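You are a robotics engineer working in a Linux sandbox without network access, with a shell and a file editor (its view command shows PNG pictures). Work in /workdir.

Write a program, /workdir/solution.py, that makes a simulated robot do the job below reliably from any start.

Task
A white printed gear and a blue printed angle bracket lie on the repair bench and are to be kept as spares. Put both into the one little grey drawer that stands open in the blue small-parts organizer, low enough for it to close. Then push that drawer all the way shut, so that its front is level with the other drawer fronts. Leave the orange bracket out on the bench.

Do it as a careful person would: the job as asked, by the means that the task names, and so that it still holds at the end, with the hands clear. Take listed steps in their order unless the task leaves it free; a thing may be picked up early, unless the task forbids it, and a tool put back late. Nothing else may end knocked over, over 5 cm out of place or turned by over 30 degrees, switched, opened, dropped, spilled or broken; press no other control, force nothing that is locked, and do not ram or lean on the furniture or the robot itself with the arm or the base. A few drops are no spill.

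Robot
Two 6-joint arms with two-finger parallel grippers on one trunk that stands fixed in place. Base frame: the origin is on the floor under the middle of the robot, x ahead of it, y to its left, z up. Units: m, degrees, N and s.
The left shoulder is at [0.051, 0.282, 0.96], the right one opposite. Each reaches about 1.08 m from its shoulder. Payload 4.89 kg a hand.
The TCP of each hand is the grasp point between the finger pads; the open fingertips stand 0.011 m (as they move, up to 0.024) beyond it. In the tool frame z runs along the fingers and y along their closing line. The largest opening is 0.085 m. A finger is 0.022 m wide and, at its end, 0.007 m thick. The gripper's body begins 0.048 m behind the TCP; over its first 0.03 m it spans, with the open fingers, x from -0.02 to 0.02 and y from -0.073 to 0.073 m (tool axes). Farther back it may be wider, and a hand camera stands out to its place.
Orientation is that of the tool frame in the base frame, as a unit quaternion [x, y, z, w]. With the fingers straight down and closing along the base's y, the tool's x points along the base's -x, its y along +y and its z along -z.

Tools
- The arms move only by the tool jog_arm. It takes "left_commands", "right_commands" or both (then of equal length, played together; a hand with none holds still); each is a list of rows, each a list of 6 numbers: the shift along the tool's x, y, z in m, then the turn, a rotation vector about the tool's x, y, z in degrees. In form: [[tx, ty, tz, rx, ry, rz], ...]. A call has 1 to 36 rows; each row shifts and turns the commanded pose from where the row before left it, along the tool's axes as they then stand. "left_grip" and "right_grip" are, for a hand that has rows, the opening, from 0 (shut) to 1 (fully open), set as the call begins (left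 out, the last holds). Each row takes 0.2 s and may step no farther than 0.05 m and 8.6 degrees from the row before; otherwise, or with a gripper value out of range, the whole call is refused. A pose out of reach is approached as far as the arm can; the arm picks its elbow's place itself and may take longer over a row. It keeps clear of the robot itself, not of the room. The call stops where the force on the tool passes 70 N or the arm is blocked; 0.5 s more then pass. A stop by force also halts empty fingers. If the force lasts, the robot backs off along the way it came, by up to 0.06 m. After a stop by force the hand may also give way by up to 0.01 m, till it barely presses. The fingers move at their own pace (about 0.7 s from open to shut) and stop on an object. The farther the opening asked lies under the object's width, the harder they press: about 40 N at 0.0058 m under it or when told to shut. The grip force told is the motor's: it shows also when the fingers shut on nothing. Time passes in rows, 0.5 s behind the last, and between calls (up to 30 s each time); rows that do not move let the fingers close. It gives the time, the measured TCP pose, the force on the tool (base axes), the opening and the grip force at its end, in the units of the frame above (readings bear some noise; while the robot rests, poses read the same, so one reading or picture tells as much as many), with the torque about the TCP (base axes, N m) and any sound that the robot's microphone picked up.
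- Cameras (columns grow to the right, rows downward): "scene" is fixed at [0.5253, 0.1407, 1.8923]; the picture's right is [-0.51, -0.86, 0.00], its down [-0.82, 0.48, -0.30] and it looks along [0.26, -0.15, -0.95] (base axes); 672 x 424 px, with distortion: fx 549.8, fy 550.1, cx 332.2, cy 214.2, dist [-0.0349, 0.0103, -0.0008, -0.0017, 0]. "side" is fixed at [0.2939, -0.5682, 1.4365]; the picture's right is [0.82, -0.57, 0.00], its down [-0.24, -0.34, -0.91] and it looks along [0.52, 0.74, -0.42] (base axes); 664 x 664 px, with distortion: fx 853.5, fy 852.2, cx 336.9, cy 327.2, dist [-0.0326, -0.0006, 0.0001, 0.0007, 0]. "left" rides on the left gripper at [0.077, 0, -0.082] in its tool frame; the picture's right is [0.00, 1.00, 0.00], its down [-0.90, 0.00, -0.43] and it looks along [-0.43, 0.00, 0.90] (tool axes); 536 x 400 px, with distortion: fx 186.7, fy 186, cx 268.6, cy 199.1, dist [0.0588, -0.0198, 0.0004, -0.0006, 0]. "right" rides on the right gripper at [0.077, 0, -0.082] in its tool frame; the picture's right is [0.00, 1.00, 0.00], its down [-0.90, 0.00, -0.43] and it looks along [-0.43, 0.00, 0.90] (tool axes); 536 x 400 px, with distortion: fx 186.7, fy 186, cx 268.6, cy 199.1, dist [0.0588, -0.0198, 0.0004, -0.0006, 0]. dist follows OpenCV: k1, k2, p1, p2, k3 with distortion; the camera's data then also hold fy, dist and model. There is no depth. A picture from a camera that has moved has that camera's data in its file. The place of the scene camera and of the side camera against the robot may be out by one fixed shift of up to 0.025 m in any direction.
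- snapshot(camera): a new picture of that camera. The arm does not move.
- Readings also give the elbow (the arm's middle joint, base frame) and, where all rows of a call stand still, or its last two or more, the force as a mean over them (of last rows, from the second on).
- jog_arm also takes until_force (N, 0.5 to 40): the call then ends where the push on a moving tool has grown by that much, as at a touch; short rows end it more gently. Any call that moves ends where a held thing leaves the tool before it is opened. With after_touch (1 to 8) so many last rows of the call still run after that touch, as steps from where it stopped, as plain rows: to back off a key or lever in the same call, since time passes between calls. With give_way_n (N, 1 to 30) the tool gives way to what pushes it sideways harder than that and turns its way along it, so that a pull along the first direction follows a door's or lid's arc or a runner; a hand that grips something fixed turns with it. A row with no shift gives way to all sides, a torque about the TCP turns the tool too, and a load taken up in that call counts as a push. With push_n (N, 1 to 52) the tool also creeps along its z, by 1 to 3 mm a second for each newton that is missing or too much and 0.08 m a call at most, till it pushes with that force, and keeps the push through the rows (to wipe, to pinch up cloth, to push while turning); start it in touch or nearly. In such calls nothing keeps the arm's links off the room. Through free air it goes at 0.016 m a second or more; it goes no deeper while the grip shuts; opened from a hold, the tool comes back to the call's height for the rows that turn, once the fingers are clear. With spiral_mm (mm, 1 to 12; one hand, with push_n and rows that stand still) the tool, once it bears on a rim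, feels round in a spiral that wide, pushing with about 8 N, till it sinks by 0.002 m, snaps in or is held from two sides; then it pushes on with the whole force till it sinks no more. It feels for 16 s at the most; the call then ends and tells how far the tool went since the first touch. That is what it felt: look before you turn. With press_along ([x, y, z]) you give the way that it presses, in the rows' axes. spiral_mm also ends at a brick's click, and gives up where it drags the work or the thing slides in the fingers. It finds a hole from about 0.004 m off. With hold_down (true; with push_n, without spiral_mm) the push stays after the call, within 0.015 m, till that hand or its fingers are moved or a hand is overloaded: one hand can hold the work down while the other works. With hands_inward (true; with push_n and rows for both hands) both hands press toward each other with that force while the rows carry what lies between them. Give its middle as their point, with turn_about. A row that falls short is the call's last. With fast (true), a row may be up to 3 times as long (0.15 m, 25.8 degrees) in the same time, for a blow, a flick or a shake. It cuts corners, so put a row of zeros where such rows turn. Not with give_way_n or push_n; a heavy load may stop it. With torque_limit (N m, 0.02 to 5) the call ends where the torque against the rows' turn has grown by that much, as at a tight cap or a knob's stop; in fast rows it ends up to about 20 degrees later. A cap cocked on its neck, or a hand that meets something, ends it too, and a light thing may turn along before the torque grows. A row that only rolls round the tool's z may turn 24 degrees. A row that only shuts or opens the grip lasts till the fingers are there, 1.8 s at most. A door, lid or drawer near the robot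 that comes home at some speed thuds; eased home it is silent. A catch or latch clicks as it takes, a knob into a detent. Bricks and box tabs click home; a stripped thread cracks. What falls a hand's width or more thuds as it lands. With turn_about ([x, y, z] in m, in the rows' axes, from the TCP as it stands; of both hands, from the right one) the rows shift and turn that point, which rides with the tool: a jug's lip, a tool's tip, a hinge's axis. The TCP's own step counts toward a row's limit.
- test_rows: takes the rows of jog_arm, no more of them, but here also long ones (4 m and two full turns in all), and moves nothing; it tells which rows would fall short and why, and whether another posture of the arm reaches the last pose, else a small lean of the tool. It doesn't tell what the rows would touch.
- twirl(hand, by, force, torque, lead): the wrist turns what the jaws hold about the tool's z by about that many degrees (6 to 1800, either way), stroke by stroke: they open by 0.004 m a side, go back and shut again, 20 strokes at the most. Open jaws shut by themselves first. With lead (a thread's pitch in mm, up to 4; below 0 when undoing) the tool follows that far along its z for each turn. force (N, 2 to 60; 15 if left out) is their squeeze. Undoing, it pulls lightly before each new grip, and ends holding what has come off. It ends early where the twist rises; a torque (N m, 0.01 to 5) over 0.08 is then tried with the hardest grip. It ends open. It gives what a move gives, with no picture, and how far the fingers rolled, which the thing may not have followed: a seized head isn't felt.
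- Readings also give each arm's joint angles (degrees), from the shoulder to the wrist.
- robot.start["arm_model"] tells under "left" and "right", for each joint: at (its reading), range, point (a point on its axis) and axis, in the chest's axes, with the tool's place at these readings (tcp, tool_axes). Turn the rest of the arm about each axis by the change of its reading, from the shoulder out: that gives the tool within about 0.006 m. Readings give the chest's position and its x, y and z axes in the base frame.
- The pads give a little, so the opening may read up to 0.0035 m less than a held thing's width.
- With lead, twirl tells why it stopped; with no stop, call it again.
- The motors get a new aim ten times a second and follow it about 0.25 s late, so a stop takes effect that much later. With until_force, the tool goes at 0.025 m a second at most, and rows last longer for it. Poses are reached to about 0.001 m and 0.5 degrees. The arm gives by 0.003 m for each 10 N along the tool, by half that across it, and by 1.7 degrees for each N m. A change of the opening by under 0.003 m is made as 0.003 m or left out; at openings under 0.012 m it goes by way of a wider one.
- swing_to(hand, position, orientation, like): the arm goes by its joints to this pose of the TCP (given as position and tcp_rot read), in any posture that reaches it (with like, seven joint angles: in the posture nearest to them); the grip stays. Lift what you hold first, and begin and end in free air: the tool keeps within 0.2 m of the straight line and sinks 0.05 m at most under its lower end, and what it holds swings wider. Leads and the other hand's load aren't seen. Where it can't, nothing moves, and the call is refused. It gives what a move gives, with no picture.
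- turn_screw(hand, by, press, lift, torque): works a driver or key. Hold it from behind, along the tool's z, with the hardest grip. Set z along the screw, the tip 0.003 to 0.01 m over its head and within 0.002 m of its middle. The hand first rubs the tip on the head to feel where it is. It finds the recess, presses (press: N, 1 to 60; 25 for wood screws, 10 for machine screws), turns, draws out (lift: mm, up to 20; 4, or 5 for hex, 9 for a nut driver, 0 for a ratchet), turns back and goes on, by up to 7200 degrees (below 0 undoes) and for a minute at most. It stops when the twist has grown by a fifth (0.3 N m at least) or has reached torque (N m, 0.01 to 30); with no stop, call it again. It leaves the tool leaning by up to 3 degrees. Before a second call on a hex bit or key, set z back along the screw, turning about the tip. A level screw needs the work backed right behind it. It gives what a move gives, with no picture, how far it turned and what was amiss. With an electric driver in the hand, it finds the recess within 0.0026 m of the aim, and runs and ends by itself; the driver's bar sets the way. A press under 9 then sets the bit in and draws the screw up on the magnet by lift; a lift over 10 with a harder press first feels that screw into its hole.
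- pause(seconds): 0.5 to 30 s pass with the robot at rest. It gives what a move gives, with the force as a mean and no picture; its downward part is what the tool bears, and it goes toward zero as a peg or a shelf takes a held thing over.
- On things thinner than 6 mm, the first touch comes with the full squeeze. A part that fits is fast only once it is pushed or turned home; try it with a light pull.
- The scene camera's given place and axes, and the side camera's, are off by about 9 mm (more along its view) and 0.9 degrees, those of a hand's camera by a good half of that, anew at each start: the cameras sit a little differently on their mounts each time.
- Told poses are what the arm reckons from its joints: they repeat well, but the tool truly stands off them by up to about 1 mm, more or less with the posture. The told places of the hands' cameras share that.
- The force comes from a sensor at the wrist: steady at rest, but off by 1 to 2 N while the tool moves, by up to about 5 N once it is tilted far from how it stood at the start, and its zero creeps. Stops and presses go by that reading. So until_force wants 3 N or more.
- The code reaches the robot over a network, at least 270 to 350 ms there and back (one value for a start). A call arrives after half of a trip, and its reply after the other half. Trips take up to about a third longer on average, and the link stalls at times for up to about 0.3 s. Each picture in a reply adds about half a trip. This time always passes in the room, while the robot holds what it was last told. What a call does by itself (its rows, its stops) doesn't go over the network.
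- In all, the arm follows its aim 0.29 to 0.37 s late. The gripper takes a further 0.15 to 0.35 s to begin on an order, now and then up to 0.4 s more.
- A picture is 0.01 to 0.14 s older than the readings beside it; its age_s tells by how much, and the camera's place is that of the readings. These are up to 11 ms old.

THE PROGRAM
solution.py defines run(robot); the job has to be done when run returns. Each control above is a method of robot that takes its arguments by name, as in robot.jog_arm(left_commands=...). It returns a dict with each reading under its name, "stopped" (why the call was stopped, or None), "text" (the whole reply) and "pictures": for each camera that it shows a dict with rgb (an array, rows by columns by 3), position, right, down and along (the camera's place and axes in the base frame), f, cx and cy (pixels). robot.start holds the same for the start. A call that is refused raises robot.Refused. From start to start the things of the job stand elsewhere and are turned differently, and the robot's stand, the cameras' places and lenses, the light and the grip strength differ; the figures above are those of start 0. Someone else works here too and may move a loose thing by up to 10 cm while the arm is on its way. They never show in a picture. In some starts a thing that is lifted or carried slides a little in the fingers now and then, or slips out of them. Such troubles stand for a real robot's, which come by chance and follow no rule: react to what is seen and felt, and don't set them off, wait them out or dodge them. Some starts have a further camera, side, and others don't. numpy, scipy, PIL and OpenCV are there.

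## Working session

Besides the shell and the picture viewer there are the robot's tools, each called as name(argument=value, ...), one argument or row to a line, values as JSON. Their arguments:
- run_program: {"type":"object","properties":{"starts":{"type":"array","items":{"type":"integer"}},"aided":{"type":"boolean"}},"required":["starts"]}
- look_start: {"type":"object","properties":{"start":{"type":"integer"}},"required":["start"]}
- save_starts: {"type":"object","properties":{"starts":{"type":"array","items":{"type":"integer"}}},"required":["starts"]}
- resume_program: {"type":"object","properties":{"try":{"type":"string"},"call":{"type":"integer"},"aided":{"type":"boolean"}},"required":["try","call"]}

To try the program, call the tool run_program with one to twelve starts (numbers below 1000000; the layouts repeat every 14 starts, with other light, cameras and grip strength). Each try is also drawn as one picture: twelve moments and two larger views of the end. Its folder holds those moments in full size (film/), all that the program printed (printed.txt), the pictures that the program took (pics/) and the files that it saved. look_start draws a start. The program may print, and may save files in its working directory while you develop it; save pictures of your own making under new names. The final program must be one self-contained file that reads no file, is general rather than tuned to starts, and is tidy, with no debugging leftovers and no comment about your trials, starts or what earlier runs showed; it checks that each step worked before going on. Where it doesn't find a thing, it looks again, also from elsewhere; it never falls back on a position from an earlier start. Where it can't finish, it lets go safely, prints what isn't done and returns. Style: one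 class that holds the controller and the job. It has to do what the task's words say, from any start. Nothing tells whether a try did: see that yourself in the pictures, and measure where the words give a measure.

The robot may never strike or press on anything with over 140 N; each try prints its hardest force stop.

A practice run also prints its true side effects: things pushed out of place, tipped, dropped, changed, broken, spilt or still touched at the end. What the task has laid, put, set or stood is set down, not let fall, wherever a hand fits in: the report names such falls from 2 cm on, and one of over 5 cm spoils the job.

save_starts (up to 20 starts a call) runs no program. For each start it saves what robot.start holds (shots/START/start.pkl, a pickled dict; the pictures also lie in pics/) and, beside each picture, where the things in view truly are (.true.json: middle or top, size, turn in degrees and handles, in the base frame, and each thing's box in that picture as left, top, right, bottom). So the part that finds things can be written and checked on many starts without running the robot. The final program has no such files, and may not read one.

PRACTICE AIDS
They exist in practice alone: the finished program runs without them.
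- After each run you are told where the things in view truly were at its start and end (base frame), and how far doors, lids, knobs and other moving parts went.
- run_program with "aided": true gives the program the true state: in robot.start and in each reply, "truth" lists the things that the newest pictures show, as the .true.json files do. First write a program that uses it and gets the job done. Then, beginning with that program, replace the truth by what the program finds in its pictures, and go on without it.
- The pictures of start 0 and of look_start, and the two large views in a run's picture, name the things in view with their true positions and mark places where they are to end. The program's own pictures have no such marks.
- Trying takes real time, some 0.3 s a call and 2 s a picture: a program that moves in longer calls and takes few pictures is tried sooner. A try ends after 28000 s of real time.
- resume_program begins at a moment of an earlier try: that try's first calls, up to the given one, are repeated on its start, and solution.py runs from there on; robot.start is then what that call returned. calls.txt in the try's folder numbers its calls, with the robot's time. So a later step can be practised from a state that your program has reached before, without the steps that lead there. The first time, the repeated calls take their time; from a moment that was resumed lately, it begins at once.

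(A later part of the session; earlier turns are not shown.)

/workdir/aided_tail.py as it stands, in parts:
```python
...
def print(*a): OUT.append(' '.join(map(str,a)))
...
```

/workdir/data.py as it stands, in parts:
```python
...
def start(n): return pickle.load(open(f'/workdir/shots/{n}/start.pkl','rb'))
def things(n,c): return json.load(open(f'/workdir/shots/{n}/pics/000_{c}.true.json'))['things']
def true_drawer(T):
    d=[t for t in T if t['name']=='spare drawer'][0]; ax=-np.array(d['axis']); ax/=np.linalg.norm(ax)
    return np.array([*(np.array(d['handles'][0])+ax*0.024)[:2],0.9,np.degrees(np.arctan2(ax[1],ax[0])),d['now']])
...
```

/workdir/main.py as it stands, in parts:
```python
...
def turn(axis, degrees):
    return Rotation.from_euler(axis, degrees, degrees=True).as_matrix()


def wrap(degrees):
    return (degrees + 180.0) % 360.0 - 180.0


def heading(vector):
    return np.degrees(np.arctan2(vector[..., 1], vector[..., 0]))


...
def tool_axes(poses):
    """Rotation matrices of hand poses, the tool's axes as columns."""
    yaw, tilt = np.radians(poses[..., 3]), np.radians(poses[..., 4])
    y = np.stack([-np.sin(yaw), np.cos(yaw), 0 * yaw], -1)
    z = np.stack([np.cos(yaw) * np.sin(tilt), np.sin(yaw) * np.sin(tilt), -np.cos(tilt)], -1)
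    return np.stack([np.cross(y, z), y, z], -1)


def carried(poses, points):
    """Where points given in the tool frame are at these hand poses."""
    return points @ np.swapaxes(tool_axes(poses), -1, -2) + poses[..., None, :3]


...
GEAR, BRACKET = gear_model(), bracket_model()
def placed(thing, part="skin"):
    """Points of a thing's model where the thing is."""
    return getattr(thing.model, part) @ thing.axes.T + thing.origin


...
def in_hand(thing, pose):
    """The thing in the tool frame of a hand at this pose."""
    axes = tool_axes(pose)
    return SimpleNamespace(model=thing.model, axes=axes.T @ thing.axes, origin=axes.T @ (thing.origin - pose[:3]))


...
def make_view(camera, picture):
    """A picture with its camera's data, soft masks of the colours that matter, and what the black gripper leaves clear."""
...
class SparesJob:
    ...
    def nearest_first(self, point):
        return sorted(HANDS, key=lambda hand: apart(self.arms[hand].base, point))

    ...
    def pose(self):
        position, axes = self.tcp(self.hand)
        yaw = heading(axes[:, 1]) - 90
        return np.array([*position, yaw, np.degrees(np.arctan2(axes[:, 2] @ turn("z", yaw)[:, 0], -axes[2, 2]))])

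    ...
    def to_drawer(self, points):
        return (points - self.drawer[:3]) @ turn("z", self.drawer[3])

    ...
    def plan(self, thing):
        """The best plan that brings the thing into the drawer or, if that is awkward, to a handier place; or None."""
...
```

```bash
cd /workdir && sed -n 780,1130p main.py
```

```text
                         for rest in BRACKET.rests for yaw in np.radians(np.arange(0, 360, 60))), key=lambda pair: pair[0].cost)
        if fit.cost > 10 + free.sum():
            return None
        flat = fit.x[2] - ground < 0.004 and np.hypot(*fit.x[4:]) < np.radians(6)
        return lying(np.r_[fit.x[:2], ground, fit.x[3], 0, 0] if flat else fit.x, rest)

    def still_there(self, thing):
        view = self.snapshot(self.hand)
        pixels = self.project(view, placed(thing, "inner"))
        clear = sample(view.clear, pixels) > 0.9
        return clear.sum() < 5 or sample(getattr(view, thing.model.colour), pixels)[clear].mean() > 0.7

    def fit(self, model, views, near, half):
        return (self.fit_gear if model is GEAR else self.fit_bracket)(views, near, half)

    def inspect_drawer(self, model, expected=None):
        """The thing as it lies in the drawer, or None."""
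        self.use(self.nearest_first(self.drawer)[0])
        middle = self.from_drawer((0.068, 0, 0.024))
        target = middle if expected is None else np.array([*expected[:2], middle[2]])
        views = [self.look(target, self.from_drawer(eye)) for eye in ((0.02, -0.06, 0.19), (0.03, 0, 0.2), (0.02, 0.06, 0.19))]
        self.fit_drawer(views)
        self.clutter = None
        thing = self.fit(model, views, middle, 0.052)
        return thing if thing and self.in_drawer(middle_of(thing), 0.01) else None

    def look_over(self, place):
        """A picture from well above a place on the bench, by a hand that gets near it."""
        hands = self.nearest_first(self.drawer)
        self.use(hands[0] if apart(self.arms[hands[0]].base, place) < 1.0 else self.nearest_first(place)[0])
        place = np.array([*place[:2], BENCH + 0.012])
        return self.look(place, place + turn("z", self.bearing(self.hand, place)) @ (-0.1, 0, 0.26))

    def inspect_bench(self, model, place, overview):
        """The thing as it lies at this place of the overview, or None; also maps what lies round it."""
        ahead = turn("z", self.bearing(self.hand, place))
        views = [overview] + [self.look(place, place + ahead @ eye) for eye in ((0, -0.09, 0.18), (0.06, 0, 0.19), (0, 0.09, 0.18))]
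        thing = self.fit(model, views, place, 0.025)
        if thing:
            self.map_clutter(views, thing)
        return thing

    def leads(self, model, last):
        """Places where the thing may be, from ever wider looks round."""
        front, inside = self.from_drawer((-0.15, 0, 0)), self.from_drawer((0.068, 0, 0))
        if last is None:
            yield from self.blobs(model, make_view("scene", self.robot.start["pictures"]["scene"]), front, 0.9)[:1]
        else:
            yield last
            yield from [front, inside] if self.in_drawer(last, 0.1) else []
        for hand in HANDS:
            self.park(hand)
        for camera in self.fixed_cameras:
            yield from self.blobs(model, self.snapshot(camera), front, 0.9)[:2]
        yield inside
        yield from self.from_drawer([(-0.15, side, 0) for side in (0, -0.22, -0.44, 0.22, 0.44)] + [(0.03, -0.25, 0)])

    def find(self, model, last):
        """The thing, looked for first where it was last known to be."""
        refuted = []
        for lead in self.leads(model, last):
            if self.in_drawer(lead):
                thing = self.inspect_drawer(model, lead)
                if thing:
                    return thing
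                continue
            overview = self.look_over(lead)
            for place in self.blobs(model, overview, lead, 0.16)[:2]:
                if sum(apart(place, other) < 0.015 for other in refuted) < 2:
                    thing = self.inspect_bench(model, place, overview)
                    if thing:
                        return thing
                    refuted.append(place)
        raise RuntimeError(f"the {model.name} was not found")

    # ------------------------------------------------------------------ planning

    def way_in(self, hand, pose, skin):
        """The cost of coming down straight to this pose, and the pose in free air from which that is done best."""
        if self.furniture_gap(carried(pose, skin)).min() < 0.003:
            return np.inf, None
        inside = self.in_drawer(pose[:3])
        clear = self.drawer[2] + (RIM + 0.02 if inside else CLUTTER + 0.01)
        best, above_best = np.inf, None
        for back, more_tilt in ((0, 0), (0.02, 0), (0.04, 0), (-0.02, 0), (0, 8), (-0.012, 8), (0.03, 8), (-0.04, 0)):
            above = pose + (*(-back * turn("z", pose[3])[:2, 0]), 0, 0, more_tilt)
            above[2] += clear - carried(above, skin)[:, 2].min()
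            path = np.linspace(pose, above, 10)
            cost = self.strain(hand, path[1:]).max() + more_tilt / 16 + abs(back) * (2 if inside else 10)
            if cost < best:
                points = carried(path, skin)
                gap = self.furniture_gap(points).min()
                cost += (0.008 / gap) ** 2 if gap > 0.003 else np.inf
                cost += lack(self.clutter_gap(points).min(), 0.014, 0.006)
                if cost < best:
                    best, above_best = cost, above
            if best < 0.05:
                break
        return best, above_best

    def grasps(self, hand, thing, release_tilts):
        """Yields the clear ways to take the thing, best first, for letting it go at one of these leans of the hand."""
        options, poses, costs = [], [], []
        for (point, axis, width, cost), flip, tilt in itertools.product(thing.rest.grips, (90, -90), range(-45, 46, 5)):
            pose, lean = np.array([0, 0, 0, heading(thing.axes @ axis) + flip, tilt], float), np.radians(tilt)
            tip = thing.axes @ point + thing.origin + turn("z", pose[3]) @ (0.008 * np.sin(lean), 0, 0.011 * abs(np.sin(lean)))
            pose[:3] = tip - tool_axes(pose)[:, 2] * tip_reach(width)
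            held = in_hand(thing, pose)
            askew = settling(thing.model, tool_axes(grid([0], [0], [0], [0], release_tilts)) @ held.axes)[0].min()
            off_centre = (held.axes @ thing.model.centre + held.origin) @ (np.cos(lean), 0, -np.sin(lean))
            tried = sum(apart(pose, other) < 0.02 and abs(wrap(pose[3] - other[3])) < 40 and abs(tilt - other[4]) < 12
                        for other in self.failed_grasps)
            options.append((width, width + 0.018))
            poses.append(pose)
            costs.append(np.inf if askew > 33 else cost + (askew / 20) ** 2 + (tilt / thing.model.tilt_scale) ** 2 + 4 * tried
                         + ((off_centre - 0.003) / 0.012) ** 2 + 0.2 * (wrap(pose[3] - self.bearing(hand, tip)) / 90) ** 2)

        def examine(index):
            skin = hand_skin(options[index][1])
            if carried(poses[index], skin)[:, 2].min() < self.drawer[2] + 0.003:
                return np.inf, None
            return self.way_in(hand, poses[index], skin)

        for cost, index, above in ranked(np.array(costs) + self.strain(hand, np.array(poses)), examine):
            yield SimpleNamespace(cost=cost, pose=poses[index], above=above, width=options[index][0], opening=options[index][1])

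    def set_downs(self, held, options):
        """For options (x, y, z, yaw, tilt) in the drawer's frame: the hand poses that put the held thing's foot
        there, its corners, the cost of its lean, and how far it sinks once let go."""
        poses = options[:, :5] * (0, 0, 0, 1, 1)
        corners = carried(poses, placed(held, "corners"))
        low, high = corners.min(1), corners.max(1)
        poses[:, :3] = options[:, :3] - np.c_[(low + high)[:, :2] / 2, low[:, 2]]
        lean, sink = settling(held.model, tool_axes(poses) @ held.axes)
        return poses, corners + poses[:, None, :3], np.where(lean < 33, (lean / 20) ** 2, np.inf), sink

    def best_place(self, hand, held, width, poses, costs):
        opening = width + (0.01 if width < 0.03 else 0.006)
        skin = np.vstack([hand_skin(opening), placed(held)])
        for cost, index, above in ranked(costs + self.strain(hand, poses) + 0.3, lambda i: self.way_in(hand, poses[i], skin)):
            return SimpleNamespace(cost=cost, pose=poses[index], above=above, opening=opening)
        return None

    def drawer_place(self, hand, held, width):
        """How to set the held thing down in the drawer: deep if the other one is to follow, else beside or at worst on it."""
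        other = next((thing for name, thing in self.stowed.items() if name != held.model.name), None)
        top = FLOOR if other is None else self.to_drawer(placed(other))[:, 2].max()
        options = grid(np.arange(0.03, 0.112, 0.004), np.arange(-0.032, 0.033, 0.008),
                       sorted({top, *(FLOOR + np.array([0, 0.006, 0.012, 0.022]))}), np.arange(-20, 21, 10), np.arange(0, 46, 5))
        poses, corners, cost, sink = self.set_downs(held, options)
        front, side = corners[..., 0].min(1), HALF_WIDTH - WALL - np.abs(corners[..., 1]).max(1)
        fall = options[:, 2] - FLOOR
        cost += (options[:, 3] / 30) ** 2 + lack(front, 0.015, 0.005) + lack(side, 0.012, 0.005)
        if other is None:
            cost += lack(front, 0.07, 0.008)
        else:
            ways = ring(1, 0, 36).T
            gap = ((corners @ ways).min(1) - (self.to_drawer(placed(other)) @ ways).max(0)).max(1)
            on_top = (gap <= 0.001) & (options[:, 2] == top) & (corners[..., 2].max(1) < RIM + sink)
            balance = apart(carried(poses, middle_of(held)[None])[:, 0], self.to_drawer(middle_of(other)))
            cost += np.where(on_top, 25 + (balance / 0.004) ** 2, np.where(gap > 0.001, lack(gap, 0.012, 0.004), np.inf))
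            fall[on_top] = 0
        cost += fall / 0.003 + lack(0.014, fall + sink, 0.003)
        cost[(front < 0.008) | (side < 0.004)] = np.inf
        return self.best_place(hand, held, width, self.from_drawer(poses), cost)

    def bench_place(self, hand, held, width):
        """How to set the held thing down on free bench, where the hand nearest the drawer can take it easily."""
        spots = self.to_drawer(self.clutter.free_spots)
        turns = grid(np.arange(0, 360, 20), np.arange(-40, 41, 10))
        options = np.c_[np.repeat(spots, len(turns), 0), np.tile(turns, (len(spots), 1))]
        poses, _, cost, _ = self.set_downs(held, options)
        poses, taker = self.from_drawer(poses), self.nearest_first(self.drawer)[0]
        again = [poses * (1, 1, 1, 1, 0) + (0, 0, 0.1, flip, 25) for flip in (0, 180)]
        cost += 2 * self.strain(taker, np.array(again)).min(0) + apart(options, (-0.15, 0)) / 0.1
        return self.best_place(hand, held, width, poses, cost) if len(spots) else None

    def plans(self, hand, thing, choose_place, release_tilts):
        """A few whole plans (cost, hand, grasp, place) for moving the thing with this hand."""
        found = []
        for grasp in itertools.islice(self.grasps(hand, thing, release_tilts), 10):
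            place = choose_place(hand, in_hand(thing, grasp.pose), grasp.width)
            if place:
                found.append((grasp.cost + place.cost, hand, grasp, place))
            if len(found) == 4:
                break
        return found

    def plan(self, thing):
        """The best plan that brings the thing into the drawer or, if that is awkward, to a handier place; or None."""
        hands, found = self.nearest_first(self.drawer), []
        for extra, hand in zip((0, 5), hands):
            tilts = [tilt for tilt in range(20, 46, 5) if self.strain(hand, self.from_drawer([0.06, 0, 0.06, 0, tilt])) < 1.2]
            if tilts and all(cost > extra for cost, *_ in found):
                found += [(cost + extra, *rest) for cost, *rest in self.plans(hand, thing, self.drawer_place, tilts[0] + np.array([-5, 0, 5]))]
        for extra, hand in zip((14, 16), hands):
            if self.clutter and not self.stowed_blocks(found) and all(cost > extra for cost, *_ in found):
                found += [(cost + extra, *rest) for cost, *rest in self.plans(hand, thing, self.bench_place, np.arange(-40, 41, 10))]
        return min(found, key=lambda plan: plan[0])[1:] if found else None

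    def stowed_blocks(self, plans):
        """Whether it is only for want of room in the drawer that these plans are poor."""
        return any(grasp.cost < 6 for _, _, grasp, _ in plans)

    # ------------------------------------------------------------------ the job

    def pick(self, thing, grasp):
        """Take hold of the thing, if it is still where it was seen."""
        if not self.travel(grasp.above, opening=grasp.opening):
            self.failed_grasps.append(grasp.pose)
            return
        if self.ease(grasp.pose) < 0.004 and self.still_there(thing):
            self.grip(0)
            self.holding = abs(self.width() - grasp.width) < 0.004
            if self.holding:
                return
            self.grip(grasp.opening)
        self.failed_grasps.append(grasp.pose)
        self.move(grasp.above, step=0.015)

    def release(self, way):
        self.holding = False
        self.grip(way.opening)
        self.move(way.above, step=0.015)

    def carry(self, thing, grasp, place):
        """Carry the held thing to its place, or back if the way there is barred. Returns where it should be now."""
        held = in_hand(thing, self.pose())

        def whereabouts():
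            return carried(self.pose(), middle_of(held)[None])[0]

        self.move(grasp.above, step=0.015)
        if not self.holding:
            self.move(grasp.above, step=0.015)
            return middle_of(thing)
        for way in (place, grasp):
            arrived = self.travel(way.above, held)
            if not self.holding:
                break
            if arrived or way is grasp:
                short = self.ease(way.pose - (0, 0, 0.004, 0, 0))
                if short < 0.024 or not self.holding or way is grasp:
                    spot = whereabouts()
                    self.release(way)
                    return spot
                self.move(way.above, step=0.015)
            self.failed_grasps.append(grasp.pose)
        return whereabouts()

    def lies_well(self, thing):
        """Whether the thing is under the drawer's rim, and leaves room in front if the other one is to follow."""
        points = self.to_drawer(placed(thing))
        return points[:, 2].max() < RIM + 0.002 and bool(self.stowed or points[:, 0].min() > 0.058)

    def stow(self, model):
        """Get the thing into the drawer and see it lie there."""
        last, shifts = None, 0
        for _ in range(9):
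            thing = self.find(model, last)
            inside = self.in_drawer(middle_of(thing))
            shifts += inside
            plan = None if inside and (self.lies_well(thing) or shifts > 3) else self.plan(thing)
            if plan is None and inside:
                self.stowed[model.name] = thing
                return
            if plan is None:
                raise RuntimeError(f"there is no clear way to take the {model.name}")
            hand, grasp, place = plan
            self.use(hand)
            self.pick(thing, grasp)
            last = self.carry(thing, grasp, place) if self.holding else middle_of(thing)
        raise RuntimeError(f"the {model.name} did not stay in the fingers")

    def push_pose(self, depth, tilt):
        """The pose in which the back of the shut fingers has pushed the handle in by this depth."""
        axes = tool_axes(np.array([0, 0, 0, 0, tilt], float))
        tcp = (depth - BAR_OUT, 0, BAR_HEIGHT) + axes @ (BAR_RADIUS + 0.011, 0, 0.006 - tip_reach(0))
        return self.from_drawer([*tcp, 0, tilt])

    def push_drawer(self):
        """Push the drawer home, ever more slowly, until it stops."""
        out = self.drawer[4]
        tilt = min((45, 40, 35, 30), key=lambda t: self.strain(self.hand, self.push_pose(out + 0.008, t)) + ((t - 30) / 12) ** 2)
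        before = self.push_pose(-0.02, tilt)
        above = before + (0, 0, 0.085, 0, 0)
        self.travel(above, opening=0)
        if self.ease(before) < 0.004:
            for left, step, force in ((0.02, 0.005, 15), (0.005, 0.002, 12), (-0.008, 0.0006, 7)):
                if left < out + 0.015:
                    self.move(self.push_pose(out - left, tilt), step=step, until_force=force)
            depth = self.to_drawer(self.pose()[:3])[0] - self.to_drawer(self.push_pose(0, tilt)[:3])[0]
            before = self.push_pose(depth - 0.04, tilt)
            above = self.push_pose(depth - 0.07, tilt) + (0, 0, 0.085, 0, 0)
            self.move(before, step=0.015)
            self.drawer = slid(self.drawer, np.clip(out - depth, 0, out))
        self.move(above, step=0.02)

    def shut_drawer(self):
        """Shut the drawer and see that its front is level with the others."""
        self.use(self.nearest_first(self.drawer)[0])
        for _ in range(3):
            self.push_drawer()
            target = self.from_drawer((-BAR_OUT - 0.01, 0, 0.04))
            self.fit_drawer([self.look(target, self.from_drawer((-0.14, side, 0.19))) for side in (-0.06, 0.06)])
            if self.drawer[4] < 0.002:
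                return
        raise RuntimeError(f"the drawer still stands out by {1000 * self.drawer[4]:.0f} mm")

    def let_go(self):
        """Set down whatever is still held, and take the hand away."""
        if self.holding:
            above = self.pose()
            self.ease(above - (0, 0, above[2] - BENCH - 0.025, 0, 0))
            self.release(SimpleNamespace(opening=self.width() + 0.01, above=above))
        self.park(self.hand)

    def attempt(self, step, *arguments):
        """Run a step of the job; True if it worked, else says why not."""
        try:
            step(*arguments)
            return True
        except (RuntimeError, self.robot.Refused) as trouble:
            print(f"Trouble: {trouble}")
            if step != self.let_go:
                self.attempt(self.let_go)
            return False

    def run(self):
        if self.attempt(self.find_drawer):
            for model in (GEAR, BRACKET) * 2:
                if model.name not in self.stowed:
                    self.attempt(self.stow, model)
        missing = [model.name for model in (GEAR, BRACKET) if model.name not in self.stowed]
        if missing:
            print(f"Not done: the {' and the '.join(missing)} did not get into the drawer, which is left open.")
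        elif not self.attempt(self.shut_drawer):
            print("Not done: the gear and the bracket are in the drawer, but it is not shut.")
        else:
            self.attempt(self.let_go)
            print("Done: the gear and the bracket are in the drawer, and it is shut.")


def run(robot):
    SparesJob(robot).run()
```

```bash
cd /workdir && cat data.py mont.py show.sh plan_test.py; cat aided_tail.py | head -80
```

```text
import pickle,json,glob,types,numpy as np,cv2
np.set_printoptions(precision=4,suppress=True,linewidth=170)
def start(n): return pickle.load(open(f'/workdir/shots/{n}/start.pkl','rb'))
def things(n,c): return json.load(open(f'/workdir/shots/{n}/pics/000_{c}.true.json'))['things']
def true_drawer(T):
    d=[t for t in T if t['name']=='spare drawer'][0]; ax=-np.array(d['axis']); ax/=np.linalg.norm(ax)
    return np.array([*(np.array(d['handles'][0])+ax*0.024)[:2],0.9,np.degrees(np.arctan2(ax[1],ax[0])),d['now']])
def logs():
    for f in sorted(glob.glob('/workdir/runs/00[345]_start*/log.pkl')):
        yield f.split('/')[-2],pickle.load(open(f,'rb'))
import cv2,sys,numpy as np
def mont(files,out,cols,w=None,h=None,labels=None):
    ims=[cv2.imread(f) if isinstance(f,str) else f for f in files]
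    w=w or max(i.shape[1] for i in ims); h=h or max(i.shape[0] for i in ims)
    rows=(len(ims)+cols-1)//cols
    M=np.zeros((rows*h,cols*w,3),np.uint8)
    for k,im in enumerate(ims):
        s=min(w/im.shape[1],h/im.shape[0])
        im=cv2.resize(im,(int(im.shape[1]*s),int(im.shape[0]*s)),interpolation=cv2.INTER_AREA if s<1 else cv2.INTER_CUBIC)
        if labels: cv2.putText(im,str(labels[k]),(5,20),0,0.6,(0,255,255),2)
        M[k//cols*h:k//cols*h+im.shape[0],k%cols*w:k%cols*w+im.shape[1]]=im
    cv2.imwrite(out,M)
cut -c1-600 $1/out.txt | sed -E 's/stopped in row ([0-9]+) \([a-z]+ hand\): /r\1 /; s/; the commanded pose now lies on the row.s line, as far along as the tool got//; s/the force on the tool changed by as much as was asked/FORCE/; s/np.float[0-9]+//g; s/ \[\]$//' | uniq | grep -v ' look:'
import pickle,json,time,sys,types
from core import *
np.set_printoptions(precision=3,suppress=True,linewidth=170)
def truth(i):
    T={}
    for c in ('scene','side','left','right'):
        for t in json.load(open(f'shots/{i}/pics/000_{c}.true.json'))['things']: T.setdefault(t['name'],t)
    return T
def thing(name,t):
    return dict(name=name,model=MODELS[name],rest=0,axes=turn('z',t['yaw']),origin=np.array([*t['centre'][:2],0.9]))
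if __name__=='__main__':
  for i in map(int,sys.argv[1:]):
    j=SparesJob(types.SimpleNamespace(start=pickle.load(open(f'shots/{i}/start.pkl','rb'))))
    T=truth(i); d=T['spare drawer']; ax=-np.array(d['axis']); ax/=np.linalg.norm(ax)
    j.drawer=np.array([*(np.array(d['handles'][0])+ax*0.024)[:2],0.9,heading(ax),0.13])
    hand=min(HANDS,key=lambda h:np.linalg.norm(j.arms[h]['base'][:2]-j.drawer[:2]))
    tilt=j.drawer_tilt(hand); print('==',i,hand,tilt)
    for name in ('gear','bracket'):
        th=thing(name,T['printed '+name]); t=time.time()
        G=j.grasps(hand,th,tilt); t1=time.time()
        if not G: print('  ',name,'no grasp'); continue
        g=G[0]; held=j.in_hand(th,g['pose']); p=j.drawer_place(hand,held,g['width'],name=='bracket')
        print('  ',name,len(G),g['pose'],g['width'],round(g['cost'],2),'|',p and (p['info'],round(p['cost'],2),(p['above']-p['pose'])),round(t1-t,1),round(time.time()-t1,1))
        if p: j.stowed[name]=j.let_go_at(held,p['pose'])


import pickle,builtins
OUT=[]
def print(*a): OUT.append(' '.join(map(str,a)))
class Aided(SparesJob):
    log=[]
    def snap(self,cam,tag):
        r=self.robot.snapshot(camera=cam); self.truth=r['truth']
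        self.log.append(dict(tag=tag,cam=cam,pic=r['pictures'][cam],truth=r['truth'],state={k:v for k,v in self.state.items() if k not in('pictures','truth','arm_model')}))
    def true_thing(self,name):
        T=[t for t in self.truth if t['name']=='printed '+name]
        if name=='bracket' and len(T)>1:
            T=[t for t in T if np.linalg.norm(np.array(t['centre'])-self.orange)>0.004] or T
        t=T[0]; print('  truth',name,t['centre'],t['yaw'],t['tilt'],t['foot_top_z'])
        return dict(name=name,model=MODELS[name],rest=0,axes=turn('z',t['yaw']),origin=np.array([*t['centre'][:2],0.9]),tilt=t['tilt'],z=t['foot_top_z'][0])
    def viewpoint(self,hand,target,swing,slant,height=0.2):
        o=grid(np.arange(-100,101,10),np.arange(-15,61,5),np.arange(0,36,5)).astype(float)
        o=o[(o[:,1]-o[:,2]>=-15)&(o[:,1]-o[:,2]<=28)]
        poses=np.zeros((len(o),5)); poses[:,3]=self.bearing(hand,target)+o[:,0]; poses[:,4]=o[:,2]
        ahead=np.stack([np.cos(np.radians(poses[:,3])),np.sin(np.radians(poses[:,3]))],1)
        poses[:,:2]=target[:2]-ahead*height*np.tan(np.radians(o[:,1:2])); poses[:,2]=BENCH+height
        poses[:,:3]-=tool_axes(poses)@np.array([0.077,0,-0.082])
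        cost=((o[:,0]-swing)/30)**2+((o[:,1]-slant)/10)**2+(o[:,2]/15)**2+self.strain(hand,poses)
        skin=hand_skin(FULL_OPENING)
        i,_=self.cheapest(cost,lambda i:0 if self.furniture_gap(carried(poses[i],skin)).min()>0.025 else np.inf)
        return None if i is None else poses[i]
    def reachable(self,hand,pose):
        pose=np.array(pose,float)
        for _ in range(40):
            if self.strain(hand,pose)<1.5: break
            if pose[4]<30: pose[4]+=2.5
            away=pose[:2]-self.arms[hand]['base'][:2]; pose[:2]-=0.008*away/np.linalg.norm(away)
        return pose
    def say(self,hand,what,stop=None):
        s=self.state; print(f"  [{s['time_s']}] {what}: stop={stop} w={s[hand+'_width']} gf={s[hand+'_grasp_force']} F={s[hand+'_wrist_force']} pose={self.pose(hand).round(4).tolist()}",[l for l in s['text'].split('\n') if 'sound' in l or 'heard' in l])
    def run(self):
        self.truth=self.robot.start['truth']
        d=[t for t in self.truth if t['name']=='spare drawer'][0]; ax=-np.array(d['axis']); ax/=np.linalg.norm(ax)
        self.drawer=np.array([*(np.array(d['handles'][0])+ax*0.024)[:2],0.9,heading(ax),0.13])
        B=[t for t in self.truth if t['name']=='printed bracket']; self.orange=np.array(B[-1]['centre']) if len(B)>1 else np.zeros(3)
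        hand=min(HANDS,key=lambda h:np.linalg.norm(self.arms[h]['base'][:2]-self.drawer[:2]))
        self.park([h for h in HANDS if h!=hand][0])
        for p in [(-0.07,0,0.2,0,20),(-0.05,-0.07,0.14,40,20),(-0.05,0.07,0.14,-40,20),(-0.08,0,0.14,0,0)]:
            self.say(hand,'look',self.travel(hand,self.reachable(hand,self.from_drawer(p)))); self.snap(hand,'drawer')
        tilt=self.drawer_tilt(hand)
        for name in ('gear','bracket'):
          for attempt in range(3):
            self.snap('scene','find'); self.truth=self.truth+self.robot.start['truth']
            if name=='bracket': self.truth=[t for t in self.truth if t['name']=='printed bracket' and np.linalg.norm(np.array(t['centre'])-self.orange)>0.004]
            th=self.true_thing(name)
            for swing,slant in ((0,25),(-70,15),(70,15),(0,-12)):
                p=self.viewpoint(hand,th['origin'],swing,slant)
                stop=self.travel(hand,p,opening=FULL_OPENING); self.snap(hand,name)
                if stop: self.say(hand,'look',stop)
                try: th=self.true_thing(name)
                except IndexError: print('not in view')
            if abs(th['tilt'])>10 or th['z']<0.85 or self.to_drawer(th['origin'])[0]>0 and abs(self.to_drawer(th['origin'])[1])<0.06: print('ODD POSE'); self.snap('side','odd'); break
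            G=self.grasps(hand,th,tilt)
            if not G: print('NO GRASP'); break
            g=G[0]
            self.travel(hand,g['above']); self.snap(hand,name+' above'); th2=self.true_thing(name)
            if np.linalg.norm(th2['origin']-th['origin'])>0.003: print('MOVED'); continue
            near=g['pose']+(g['above']-g['pose'])*0.12
            self.move(hand,near,opening=g['opening'],step=0.015)
            self.say(hand,'down',self.move(hand,g['pose'],step=0.003,until_force=4)); print('  aim',g['pose'].round(4))
            self.grip(hand,0); self.say(hand,'grip')
            held=self.in_hand(th,self.pose(hand))
            p=self.drawer_place(hand,held,g['width'],name=='bracket'); print('  place',p['info'],p['pose'].round(4))
            stop=self.move(hand,g['above'],step=0.02); self.say(hand,'lift',stop); self.snap(hand,name+' held')
            try: self.true_thing(name)
            except IndexError: pass
            if stop or self.width(hand)<0.003: print('LOST'); continue
            before=p['above'].copy(); before[:2]-=0.08*turn('z',self.drawer[3])[:2,0]; before[2]=max(before[2],g['above'][2])
            stop=self.move(hand,before,p['above'],step=0.03); self.say(hand,'carry',stop); self.snap(hand,name+' held')
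            try: self.true_thing(name)
            except IndexError: pass
            if stop or self.width(hand)<0.003:
                print('LOST'); self.move(hand,self.pose(hand)+(*(-0.03*turn('z',self.drawer[3])[:2,0]),0.02,0,0)); continue
            near=p['pose']+(p['above']-p['pose'])*0.12
```

```bash
cd /workdir && cat > plan_test2.py <<'EOF'
import pickle,json,time,sys,types
from main import *
import data
def truth(i):
    T=[]
    for c in ('scene','side','left','right'):
        try: T+=data.things(i,c)
        except FileNotFoundError: pass
    return T
def thing(model,t):
    return SimpleNamespace(model=model,rest=model.rests[0],axes=turn('z',t['yaw']),origin=np.array([*t['centre'][:2],0.9]))
def job(i):
    j=SparesJob(types.SimpleNamespace(start=data.start(i)))
    j.drawer=data.true_drawer(truth(i)); j.hand=j.nearest_first(j.drawer)[0]
    return j
def let_go_at(held,pose):
    ax=tool_axes(pose); axes=ax@held.axes; o=ax@held.origin+pose[:3]
    yaw=heading(axes[:,0]); t=SimpleNamespace(model=held.model,rest=held.model.rests[0],axes=turn('z',yaw),origin=np.array([*o[:2],0.908]))
    return t
if __name__=='__main__':
  for i in map(int,sys.argv[1:]):
    j=job(i); T=truth(i); print('==',i,j.hand,j.drawer)
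    for model in (GEAR,BRACKET):
        th=thing(model,[t for t in T if t['name']=='printed '+model.name][0]); t=time.time()
        p=j.plan(th); t1=time.time()
        if p is None: print('  no plan'); continue
        hand,g,pl=p
        loc=j.to_drawer(pl.pose[:3])
        print('  ',model.name,hand,g.pose.round(3),g.width,round(g.cost,2),'|',loc.round(3),round(wrap(pl.pose[3]-j.drawer[3])),pl.pose[4],round(pl.cost,2),(pl.above-pl.pose).round(3),'%.1fs'%(t1-t))
        j.stowed[model.name]=let_go_at(in_hand(th,g.pose),pl.pose)
        x=j.to_drawer(placed(j.stowed[model.name])); print('      x',x[:,0].min().round(3),x[:,0].max().round(3),'y',x[:,1].min().round(3),x[:,1].max().round(3))
EOF
python plan_test2.py 0 1 2 3 4 5 6 7 8 9 10 11 12 13
```

```text
== 0 left [ 0.9    0.196  0.9   -0.     0.13 ]
   gear left [  0.769   0.097   0.934 -13.      5.   ] 0.018 0.45 | [0.082 0.    0.048] 0 25.0 1.7 [-0.04   0.     0.078  0.     0.   ] 3.0s
      x 0.071 0.12 y -0.025 0.025
   bracket left [  0.735  -0.168   0.945 -85.     15.   ] 0.008 0.23 | [ 0.04  -0.01   0.053] 0 15.0 0.71 [0.    0.    0.077 0.    0.   ] 1.9s
      x 0.018 0.058 y -0.014 0.046
== 1 left [ 0.004  0.9    0.9   90.     0.13 ]
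   gear left [  -0.014    0.67     0.933 -219.       0.   ] 0.018 0.89 | [0.082 0.    0.049] 0 25.0 2.24 [-0.    -0.04   0.078  0.     0.   ] 4.2s
      x 0.071 0.12 y -0.025 0.025
   bracket left [   0.252    0.67     0.944 -241.      10.   ] 0.008 0.18 | [0.041 0.01  0.052] 0 10.0 0.64 [0.    0.    0.078 0.    0.   ] 1.9s
      x 0.018 0.058 y -0.046 0.014
== 2 right [ 0.9   -0.054  0.9   -0.     0.13 ]
   gear right [ 0.719 -0.112  0.935  6.    10.   ] 0.018 0.74 | [0.081 0.006 0.048] 10 30.0 1.86 [-0.039 -0.007  0.078  0.     0.   ] 2.3s
      x 0.071 0.12 y -0.017 0.033
   bracket right [  0.648  -0.313   0.945 -49.     15.   ] 0.008 0.24 | [0.038 0.01  0.054] 0 20.0 1.72 [0.   0.   0.08 0.   8.  ] 2.1s
      x 0.02 0.06 y -0.046 0.014
== 3 right [ 0.95  -0.054  0.9   -0.     0.13 ]
   gear right [ 0.697 -0.2    0.935 22.    15.   ] 0.018 1.92 | [0.073 0.005 0.049] 10 40.0 3.35 [-0.039 -0.007  0.077  0.     0.   ] 3.1s
      x 0.067 0.116 y -0.016 0.033
   bracket right [  0.788  -0.214   0.945 -31.     30.   ] 0.008 0.64 | [ 0.032 -0.018  0.059] 0 30.0 3.9 [0.    0.    0.074 0.    8.   ] 2.5s
      x 0.014 0.054 y -0.022 0.038
== 4 left [ 0.85   0.146  0.9   -0.     0.13 ]
   gear left [  0.602   0.037   0.934 -16.      5.   ] 0.018 0.45 | [0.082 0.    0.048] 0 25.0 1.7 [-0.04   0.     0.078  0.     0.   ] 3.5s
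      x 0.071 0.12 y -0.025 0.025
   bracket left [  0.71    0.023   0.944 -21.     10.   ] 0.008 0.11 | [0.041 0.01  0.052] 0 10.0 0.64 [0.    0.    0.078 0.    0.   ] 2.0s
      x 0.018 0.058 y -0.046 0.014
== 5 right [ 0.85  -0.054  0.9   -0.     0.13 ]
   gear right [ 0.728 -0.127  0.934  6.     5.   ] 0.018 0.46 | [0.082 0.    0.048] 0 25.0 1.7 [-0.04   0.     0.078  0.     0.   ] 3.1s
      x 0.071 0.12 y -0.025 0.025
   bracket right [  0.633  -0.168   0.945 -29.     15.   ] 0.008 0.15 | [ 0.04  -0.01   0.053] 0 15.0 0.68 [0.    0.    0.077 0.    0.   ] 2.0s
      x 0.018 0.058 y -0.014 0.046
== 6 left [ 1.     0.296  0.9   -0.     0.13 ]
   gear left [ 0.83   0.243  0.935  2.    10.   ] 0.018 1.05 | [0.076 0.    0.049] 0 40.0 3.08 [-0.04   0.     0.078  0.     0.   ] 2.9s
      x 0.071 0.121 y -0.025 0.025
   bracket left [  0.774  -0.144   0.945 263.     30.   ] 0.008 0.75 | [ 0.038 -0.01   0.055] 0 25.0 2.87 [0.    0.    0.077 0.    8.   ] 3.1s
      x 0.016 0.056 y -0.014 0.046
== 7 right [ 0.95  -0.054  0.9   -0.     0.13 ]
   gear right [ 0.761  0.001  0.935 16.    15.   ] 0.018 1.92 | [0.073 0.005 0.049] 10 40.0 3.33 [-0.039 -0.007  0.077  0.     0.   ] 3.4s
      x 0.067 0.116 y -0.017 0.033
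   bracket right [  0.652  -0.379   0.945 -67.     30.   ] 0.008 0.75 | [ 0.032 -0.018  0.059] 0 30.0 3.9 [0.    0.    0.074 0.    8.   ] 3.6s
      x 0.014 0.054 y -0.022 0.038
== 8 right [ 0.85  -0.004  0.9   -0.     0.13 ]
   gear right [ 0.624 -0.071  0.934 19.     5.   ] 0.018 0.45 | [0.082 0.    0.048] 0 25.0 1.71 [-0.04   0.     0.078  0.     0.   ] 2.2s
      x 0.071 0.12 y -0.025 0.025
   bracket right [  0.698  -0.182   0.945 -50.     15.   ] 0.008 0.25 | [ 0.038 -0.01   0.054] 0 20.0 0.96 [0.    0.    0.077 0.    0.   ] 2.2s
      x 0.02 0.06 y -0.014 0.046
== 9 right [ 0.9   -0.054  0.9   -0.     0.13 ]
   gear right [ 0.635 -0.077  0.935 17.    10.   ] 0.018 0.73 | [0.081 0.006 0.048] 10 30.0 1.86 [-0.039 -0.007  0.078  0.     0.   ] 2.5s
      x 0.071 0.12 y -0.017 0.033
   bracket right [  0.667  -0.168   0.945 -79.     15.   ] 0.008 0.69 | [ 0.038 -0.01   0.054] 0 20.0 1.47 [0.   0.   0.08 0.   8.  ] 2.3s
      x 0.02 0.06 y -0.014 0.046
== 10 right [ 0.9   -0.004  0.9   -0.     0.13 ]
   gear right [ 0.625 -0.051  0.935 19.    10.   ] 0.018 1.04 | [0.079 0.005 0.049] 10 35.0 2.52 [-0.039 -0.007  0.078  0.     0.   ] 1.9s
      x 0.071 0.12 y -0.016 0.033
   bracket right [ 0.745 -0.33   0.945 11.    30.   ] 0.008 0.54 | [ 0.038 -0.01   0.055] 0 25.0 1.82 [0.    0.    0.077 0.    8.   ] 2.1s
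      x 0.016 0.056 y -0.014 0.046
== 11 right [ 0.9   -0.004  0.9   -0.     0.13 ]
   gear right [ 0.656 -0.076  0.935 14.    10.   ] 0.018 1.05 | [0.079 0.005 0.049] 10 35.0 2.52 [-0.039 -0.007  0.078  0.     0.   ] 1.9s
      x 0.071 0.12 y -0.016 0.033
   bracket right [ 0.73  -0.075  0.945 67.    20.   ] 0.008 0.36 | [0.036 0.01  0.054] 0 25.0 2.75 [0.    0.    0.079 0.    8.   ] 2.2s
      x 0.02 0.06 y -0.046 0.014
== 12 right [ 0.9   -0.004  0.9   -0.     0.13 ]
   gear right [ 0.709 -0.178  0.935 14.    10.   ] 0.018 1.05 | [0.079 0.005 0.049] 10 35.0 2.51 [-0.039 -0.007  0.078  0.     0.   ] 1.9s
      x 0.071 0.12 y -0.016 0.033
   bracket right [ 0.632 -0.186  0.945 27.    30.   ] 0.008 0.54 | [ 0.038 -0.01   0.055] 0 25.0 1.81 [0.    0.    0.077 0.    8.   ] 2.2s
      x 0.016 0.056 y -0.014 0.046
== 13 left [ 0.604  0.669  0.9   45.     0.13 ]
   gear left [ 0.524  0.567  0.934 38.     5.   ] 0.018 0.46 | [0.082 0.    0.048] 0 25.0 1.7 [-0.028 -0.028  0.078  0.     0.   ] 3.7s
      x 0.071 0.12 y -0.025 0.025
   bracket left [  0.514   0.465   0.944 -44.     10.   ] 0.008 0.32 | [0.041 0.01  0.052] 0 10.0 0.64 [0.    0.    0.078 0.    0.   ] 1.6s
      x 0.018 0.058 y -0.046 0.014
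```

```bash
cd /workdir && cp solution.py old_aided_solution.py && cat > dev_tail.py <<'EOF'


import pickle, sys, time, traceback
OUT, LOG = [], []
np.set_printoptions(precision=4, suppress=True, linewidth=200)


def note(*a):
    OUT.append(' '.join(map(str, a)))


class Logged(SparesJob):
    truth = None

    def t(self):
        return f"[{self.state['time_s']:.0f}]"

    def snapshot(self, camera):
        r = self.robot.snapshot(camera=camera)
        self.truth = r.get('truth')
        chain = [f.name for f in traceback.extract_stack()[:-1] if not f.name.startswith('<')][-4:]
        LOG.append(dict(tag='/'.join(chain), cam=camera, pic=r['pictures'][camera], truth=r.get('truth'), drawer=self.drawer,
                        mounts=dict(self.mounts), state={k: v for k, v in self.state.items() if k not in ('pictures', 'truth', 'arm_model')}))
        note('   pic', len(LOG) - 1, camera, chain[-3:])
        return make_view(camera, r['pictures'][camera])

    def jog(self, rows, opening=None, **options):
        super().jog(rows, opening, **options)
        s, h = self.state, self.hand
        heard = [l for l in s['text'].split('\n') if 'sound' in l or 'heard' in l]
        caller = [f.name for f in traceback.extract_stack()[:-1] if not f.name.startswith('<')][-4:]
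        note('  ', self.t(), h[0], '/'.join(caller), len(rows), options or '', self.pose().round(4), 'w', s[h + '_width'], 'F', s[h + '_wrist_force'],
             'STOP ' + s['stopped'][:90] if s['stopped'] else '', heard or '')

    def true_of(self, name):
        return [t for t in self.truth or [] if t['name'] == name]

    def fit_drawer(self, views, case=False, mount=False):
        t0 = time.process_time()
        share = super().fit_drawer(views, case, mount)
        err = ''
        for d in self.true_of('spare drawer'):
            ax = -np.array(d['axis'])
            true = np.array([*(np.array(d['handles'][0]) + ax * 0.024)[:2], 0.9, heading(ax), d['now']])
            err = f'err {self.drawer - true}'
        note('fit_drawer', len(views), case, mount, 'share %.2f' % share, self.drawer, self.mounts[self.hand], err, '%.1fs' % (time.process_time() - t0))
        return share

    def fit(self, model, views, near, half):
        t0 = time.process_time()
        thing = super().fit(model, views, near, half)
        true = [(t['centre'], t['yaw'], t['tilt']) for t in self.true_of('printed ' + model.name)]
        note('FIT', model.name, thing and ([r is thing.rest for r in model.rests].index(True), thing.origin, round(heading(thing.axes[:, 0])), 'D', self.to_drawer(thing.origin)),
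             'true', true, '%.1fs' % (time.process_time() - t0))
        return thing

    def blobs(self, model, view, middle, half):
        found = super().blobs(model, view, middle, half)
        note('blobs', model.name, view.camera, [p[:2].round(3).tolist() for p in found])
        return found

    def plan(self, thing):
        t0 = time.process_time()
        p = super().plan(thing)
        note('PLAN', p and (p[0], p[1].pose, p[1].width, round(p[1].cost, 2), '->', self.to_drawer(p[2].pose[:3]), round(wrap(p[2].pose[3] - self.drawer[3])), p[2].pose[4], round(p[2].cost, 2)),
             '%.1fs' % (time.process_time() - t0))
        if self.clutter:
            LOG.append(dict(tag='clutter', filled=np.packbits(self.clutter.distance < 0), corner=self.clutter.corner, spots=self.clutter.free_spots))
        return p

    def viewpoint(self, target, eye, margin):
        t0 = time.process_time()
        pose = super().viewpoint(target, eye, margin)
        if pose is None:
            note('NO VIEWPOINT', target, eye)
        else:
            note('   view off', (carried(pose, self.arms[self.hand].camera_place[None])[0] - eye).round(3), '%.1fs' % (time.process_time() - t0))
        return pose

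    def still_there(self, thing):
        ok = super().still_there(thing)
        note('still_there', ok, [(t['centre']) for t in self.true_of('printed ' + thing.model.name)])
        return ok


def run(robot):
    try:
        Logged(robot).run()
    except Exception:
        note(traceback.format_exc())
        print(traceback.format_exc()[-600:])
    finally:
        open('out.txt', 'w').write('\n'.join(OUT))
        pickle.dump(LOG, open('log.pkl', 'wb'))
EOF
cat > build.sh <<'EOF'
cd /workdir; cat main.py dev_tail.py > solution.py
EOF
bash build.sh; python -c "import solution"
```

```text
(no output)
```

run_program(
  starts=[0,2],
  aided=true,
)

```text
start 0: the program ran to its end; ended at 239 s after 85 calls; force stops 0; side effects: none; picture: runs/006_start0/film.png
truly, at the start (base frame, m): printed gear middle [0.77, 0.097, 0.909], turned 107.0 degrees; spare compartment top [0.984, 0.196, 0.908], turned -90.0 degrees; printed bracket middle [0.761, -0.164, 0.92], turned -175.0 degrees; spare drawer middle [0.997, 0.196, 0.925], slid to 0.13 (shut 0.0, open 0.16); printed bracket middle [0.7, -0.1, 0.918], turned 180.0 degrees; new brass nozzle middle [0.69, -0.14, 0.904], turned 180.0 degrees; wire brush middle [0.693, -0.283, 0.918], turned 178.0 degrees; pliers middle [0.718, 0.342, 0.908], turned -20.0 degrees; worn brass nozzle middle [0.8, -0.22, 0.974], turned -90.0 degrees
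truly, at the end (base frame, m): printed gear middle [1.114, 0.195, 0.917], turned 126.0 degrees; spare compartment top [1.114, 0.196, 0.908], turned -90.0 degrees; printed bracket middle [1.058, 0.214, 0.926], turned -90.0 degrees; spare drawer middle [1.127, 0.196, 0.925], slid to -0.0 (shut 0.0, open 0.16); wire brush middle [0.693, -0.283, 0.918], turned 178.0 degrees; belt pulley middle [0.67, -0.56, 0.908], turned 180.0 degrees; ball bearing middle [0.7, -0.48, 0.903], turned 180.0 degrees; pliers middle [0.718, 0.342, 0.908], turned -20.0 degrees; cross screwdriver middle [0.7, 0.6, 0.915], turned -75.0 degrees
truly, parts that move: spare drawer slides from 0 (shut) to 160 (open) mm: 130 at the start, -0 to 130 on the way, -0 at the end; spring drawer slides from 0 (shut) to 160 (open) mm: 0 at the start, 0 to 0 on the way, 0 at the end; desiccant drawer slides from 0 (shut) to 160 (open) mm: 0 at the start, 0 to 0 on the way, 0 at the end; pulley drawer slides from 0 (shut) to 160 (open) mm: 0 at the start, 0 to 0 on the way, 0 at the end; board drawer slides from 0 (shut) to 160 (open) mm: 0 at the start, 0 to 0 on the way, 0 at the end; saver drawer slides from 0 (shut) to 160 (open) mm: 0 at the start, 0 to 0 on the way, 0 at the end; bearing drawer slides from 0 (shut) to 160 (open) mm: 0 at the start, 0 to 0 on the way, 0 at the end; hot end drawer slides from 0 (shut) to 370 (open) mm: 0 at the start, 0 to 0 on the way, 0 at the end
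Done: the gear and the bracket are in the drawer, and it is shut.

start 2: the program ran to its end; ended at 217 s after 85 calls; force stops 0; side effects: none; picture: runs/006_start2/film.png
truly, at the start (base frame, m): printed gear middle [0.722, -0.112, 0.909], turned 156.0 degrees; spare compartment top [0.984, -0.054, 0.908], turned -90.0 degrees; printed bracket middle [0.627, -0.329, 0.918], turned 41.0 degrees; spare drawer middle [0.997, -0.054, 0.925], slid to 0.13 (shut 0.0, open 0.16); new brass nozzle middle [0.69, -0.39, 0.904], turned 180.0 degrees; printed bracket middle [0.7, -0.435, 0.918], turned 180.0 degrees
truly, at the end (base frame, m): printed gear middle [1.119, -0.055, 0.917], turned 142.0 degrees; spare compartment top [1.114, -0.054, 0.908], turned -90.0 degrees; printed bracket middle [1.063, -0.071, 0.926], turned 90.0 degrees; spare drawer middle [1.127, -0.054, 0.925], slid to -0.0 (shut 0.0, open 0.16); wire brush middle [0.693, -0.533, 0.918], turned 178.0 degrees; printed bracket middle [0.7, -0.435, 0.918], turned 180.0 degrees; cross screwdriver middle [0.7, 0.35, 0.915], turned -75.0 degrees; new brass nozzle middle [0.69, -0.39, 0.904], turned 180.0 degrees; worn brass nozzle middle [0.8, -0.47, 0.974], turned -90.0 degrees; hex key set middle [0.7, 0.6, 0.914], turned -90.0 degrees
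truly, parts that move: spare drawer slides from 0 (shut) to 160 (open) mm: 130 at the start, -0 to 130 on the way, -0 at the end; spring drawer slides from 0 (shut) to 160 (open) mm: 0 at the start, 0 to 0 on the way, 0 at the end; pulley drawer slides from 0 (shut) to 160 (open) mm: 0 at the start, 0 to 0 on the way, 0 at the end; desiccant drawer slides from 0 (shut) to 160 (open) mm: 0 at the start, 0 to 0 on the way, 0 at the end; board drawer slides from 0 (shut) to 160 (open) mm: 0 at the start, 0 to 0 on the way, 0 at the end; saver drawer slides from 0 (shut) to 160 (open) mm: 0 at the start, 0 to 0 on the way, 0 at the end; bearing drawer slides from 0 (shut) to 160 (open) mm: 0 at the start, 0 to 0 on the way, 0 at the end; thumbwheel drawer slides from 0 (shut) to 160 (open) mm: 0 at the start, 0 to 0 on the way, 0 at the end
Done: the gear and the bracket are in the drawer, and it is shut.
```

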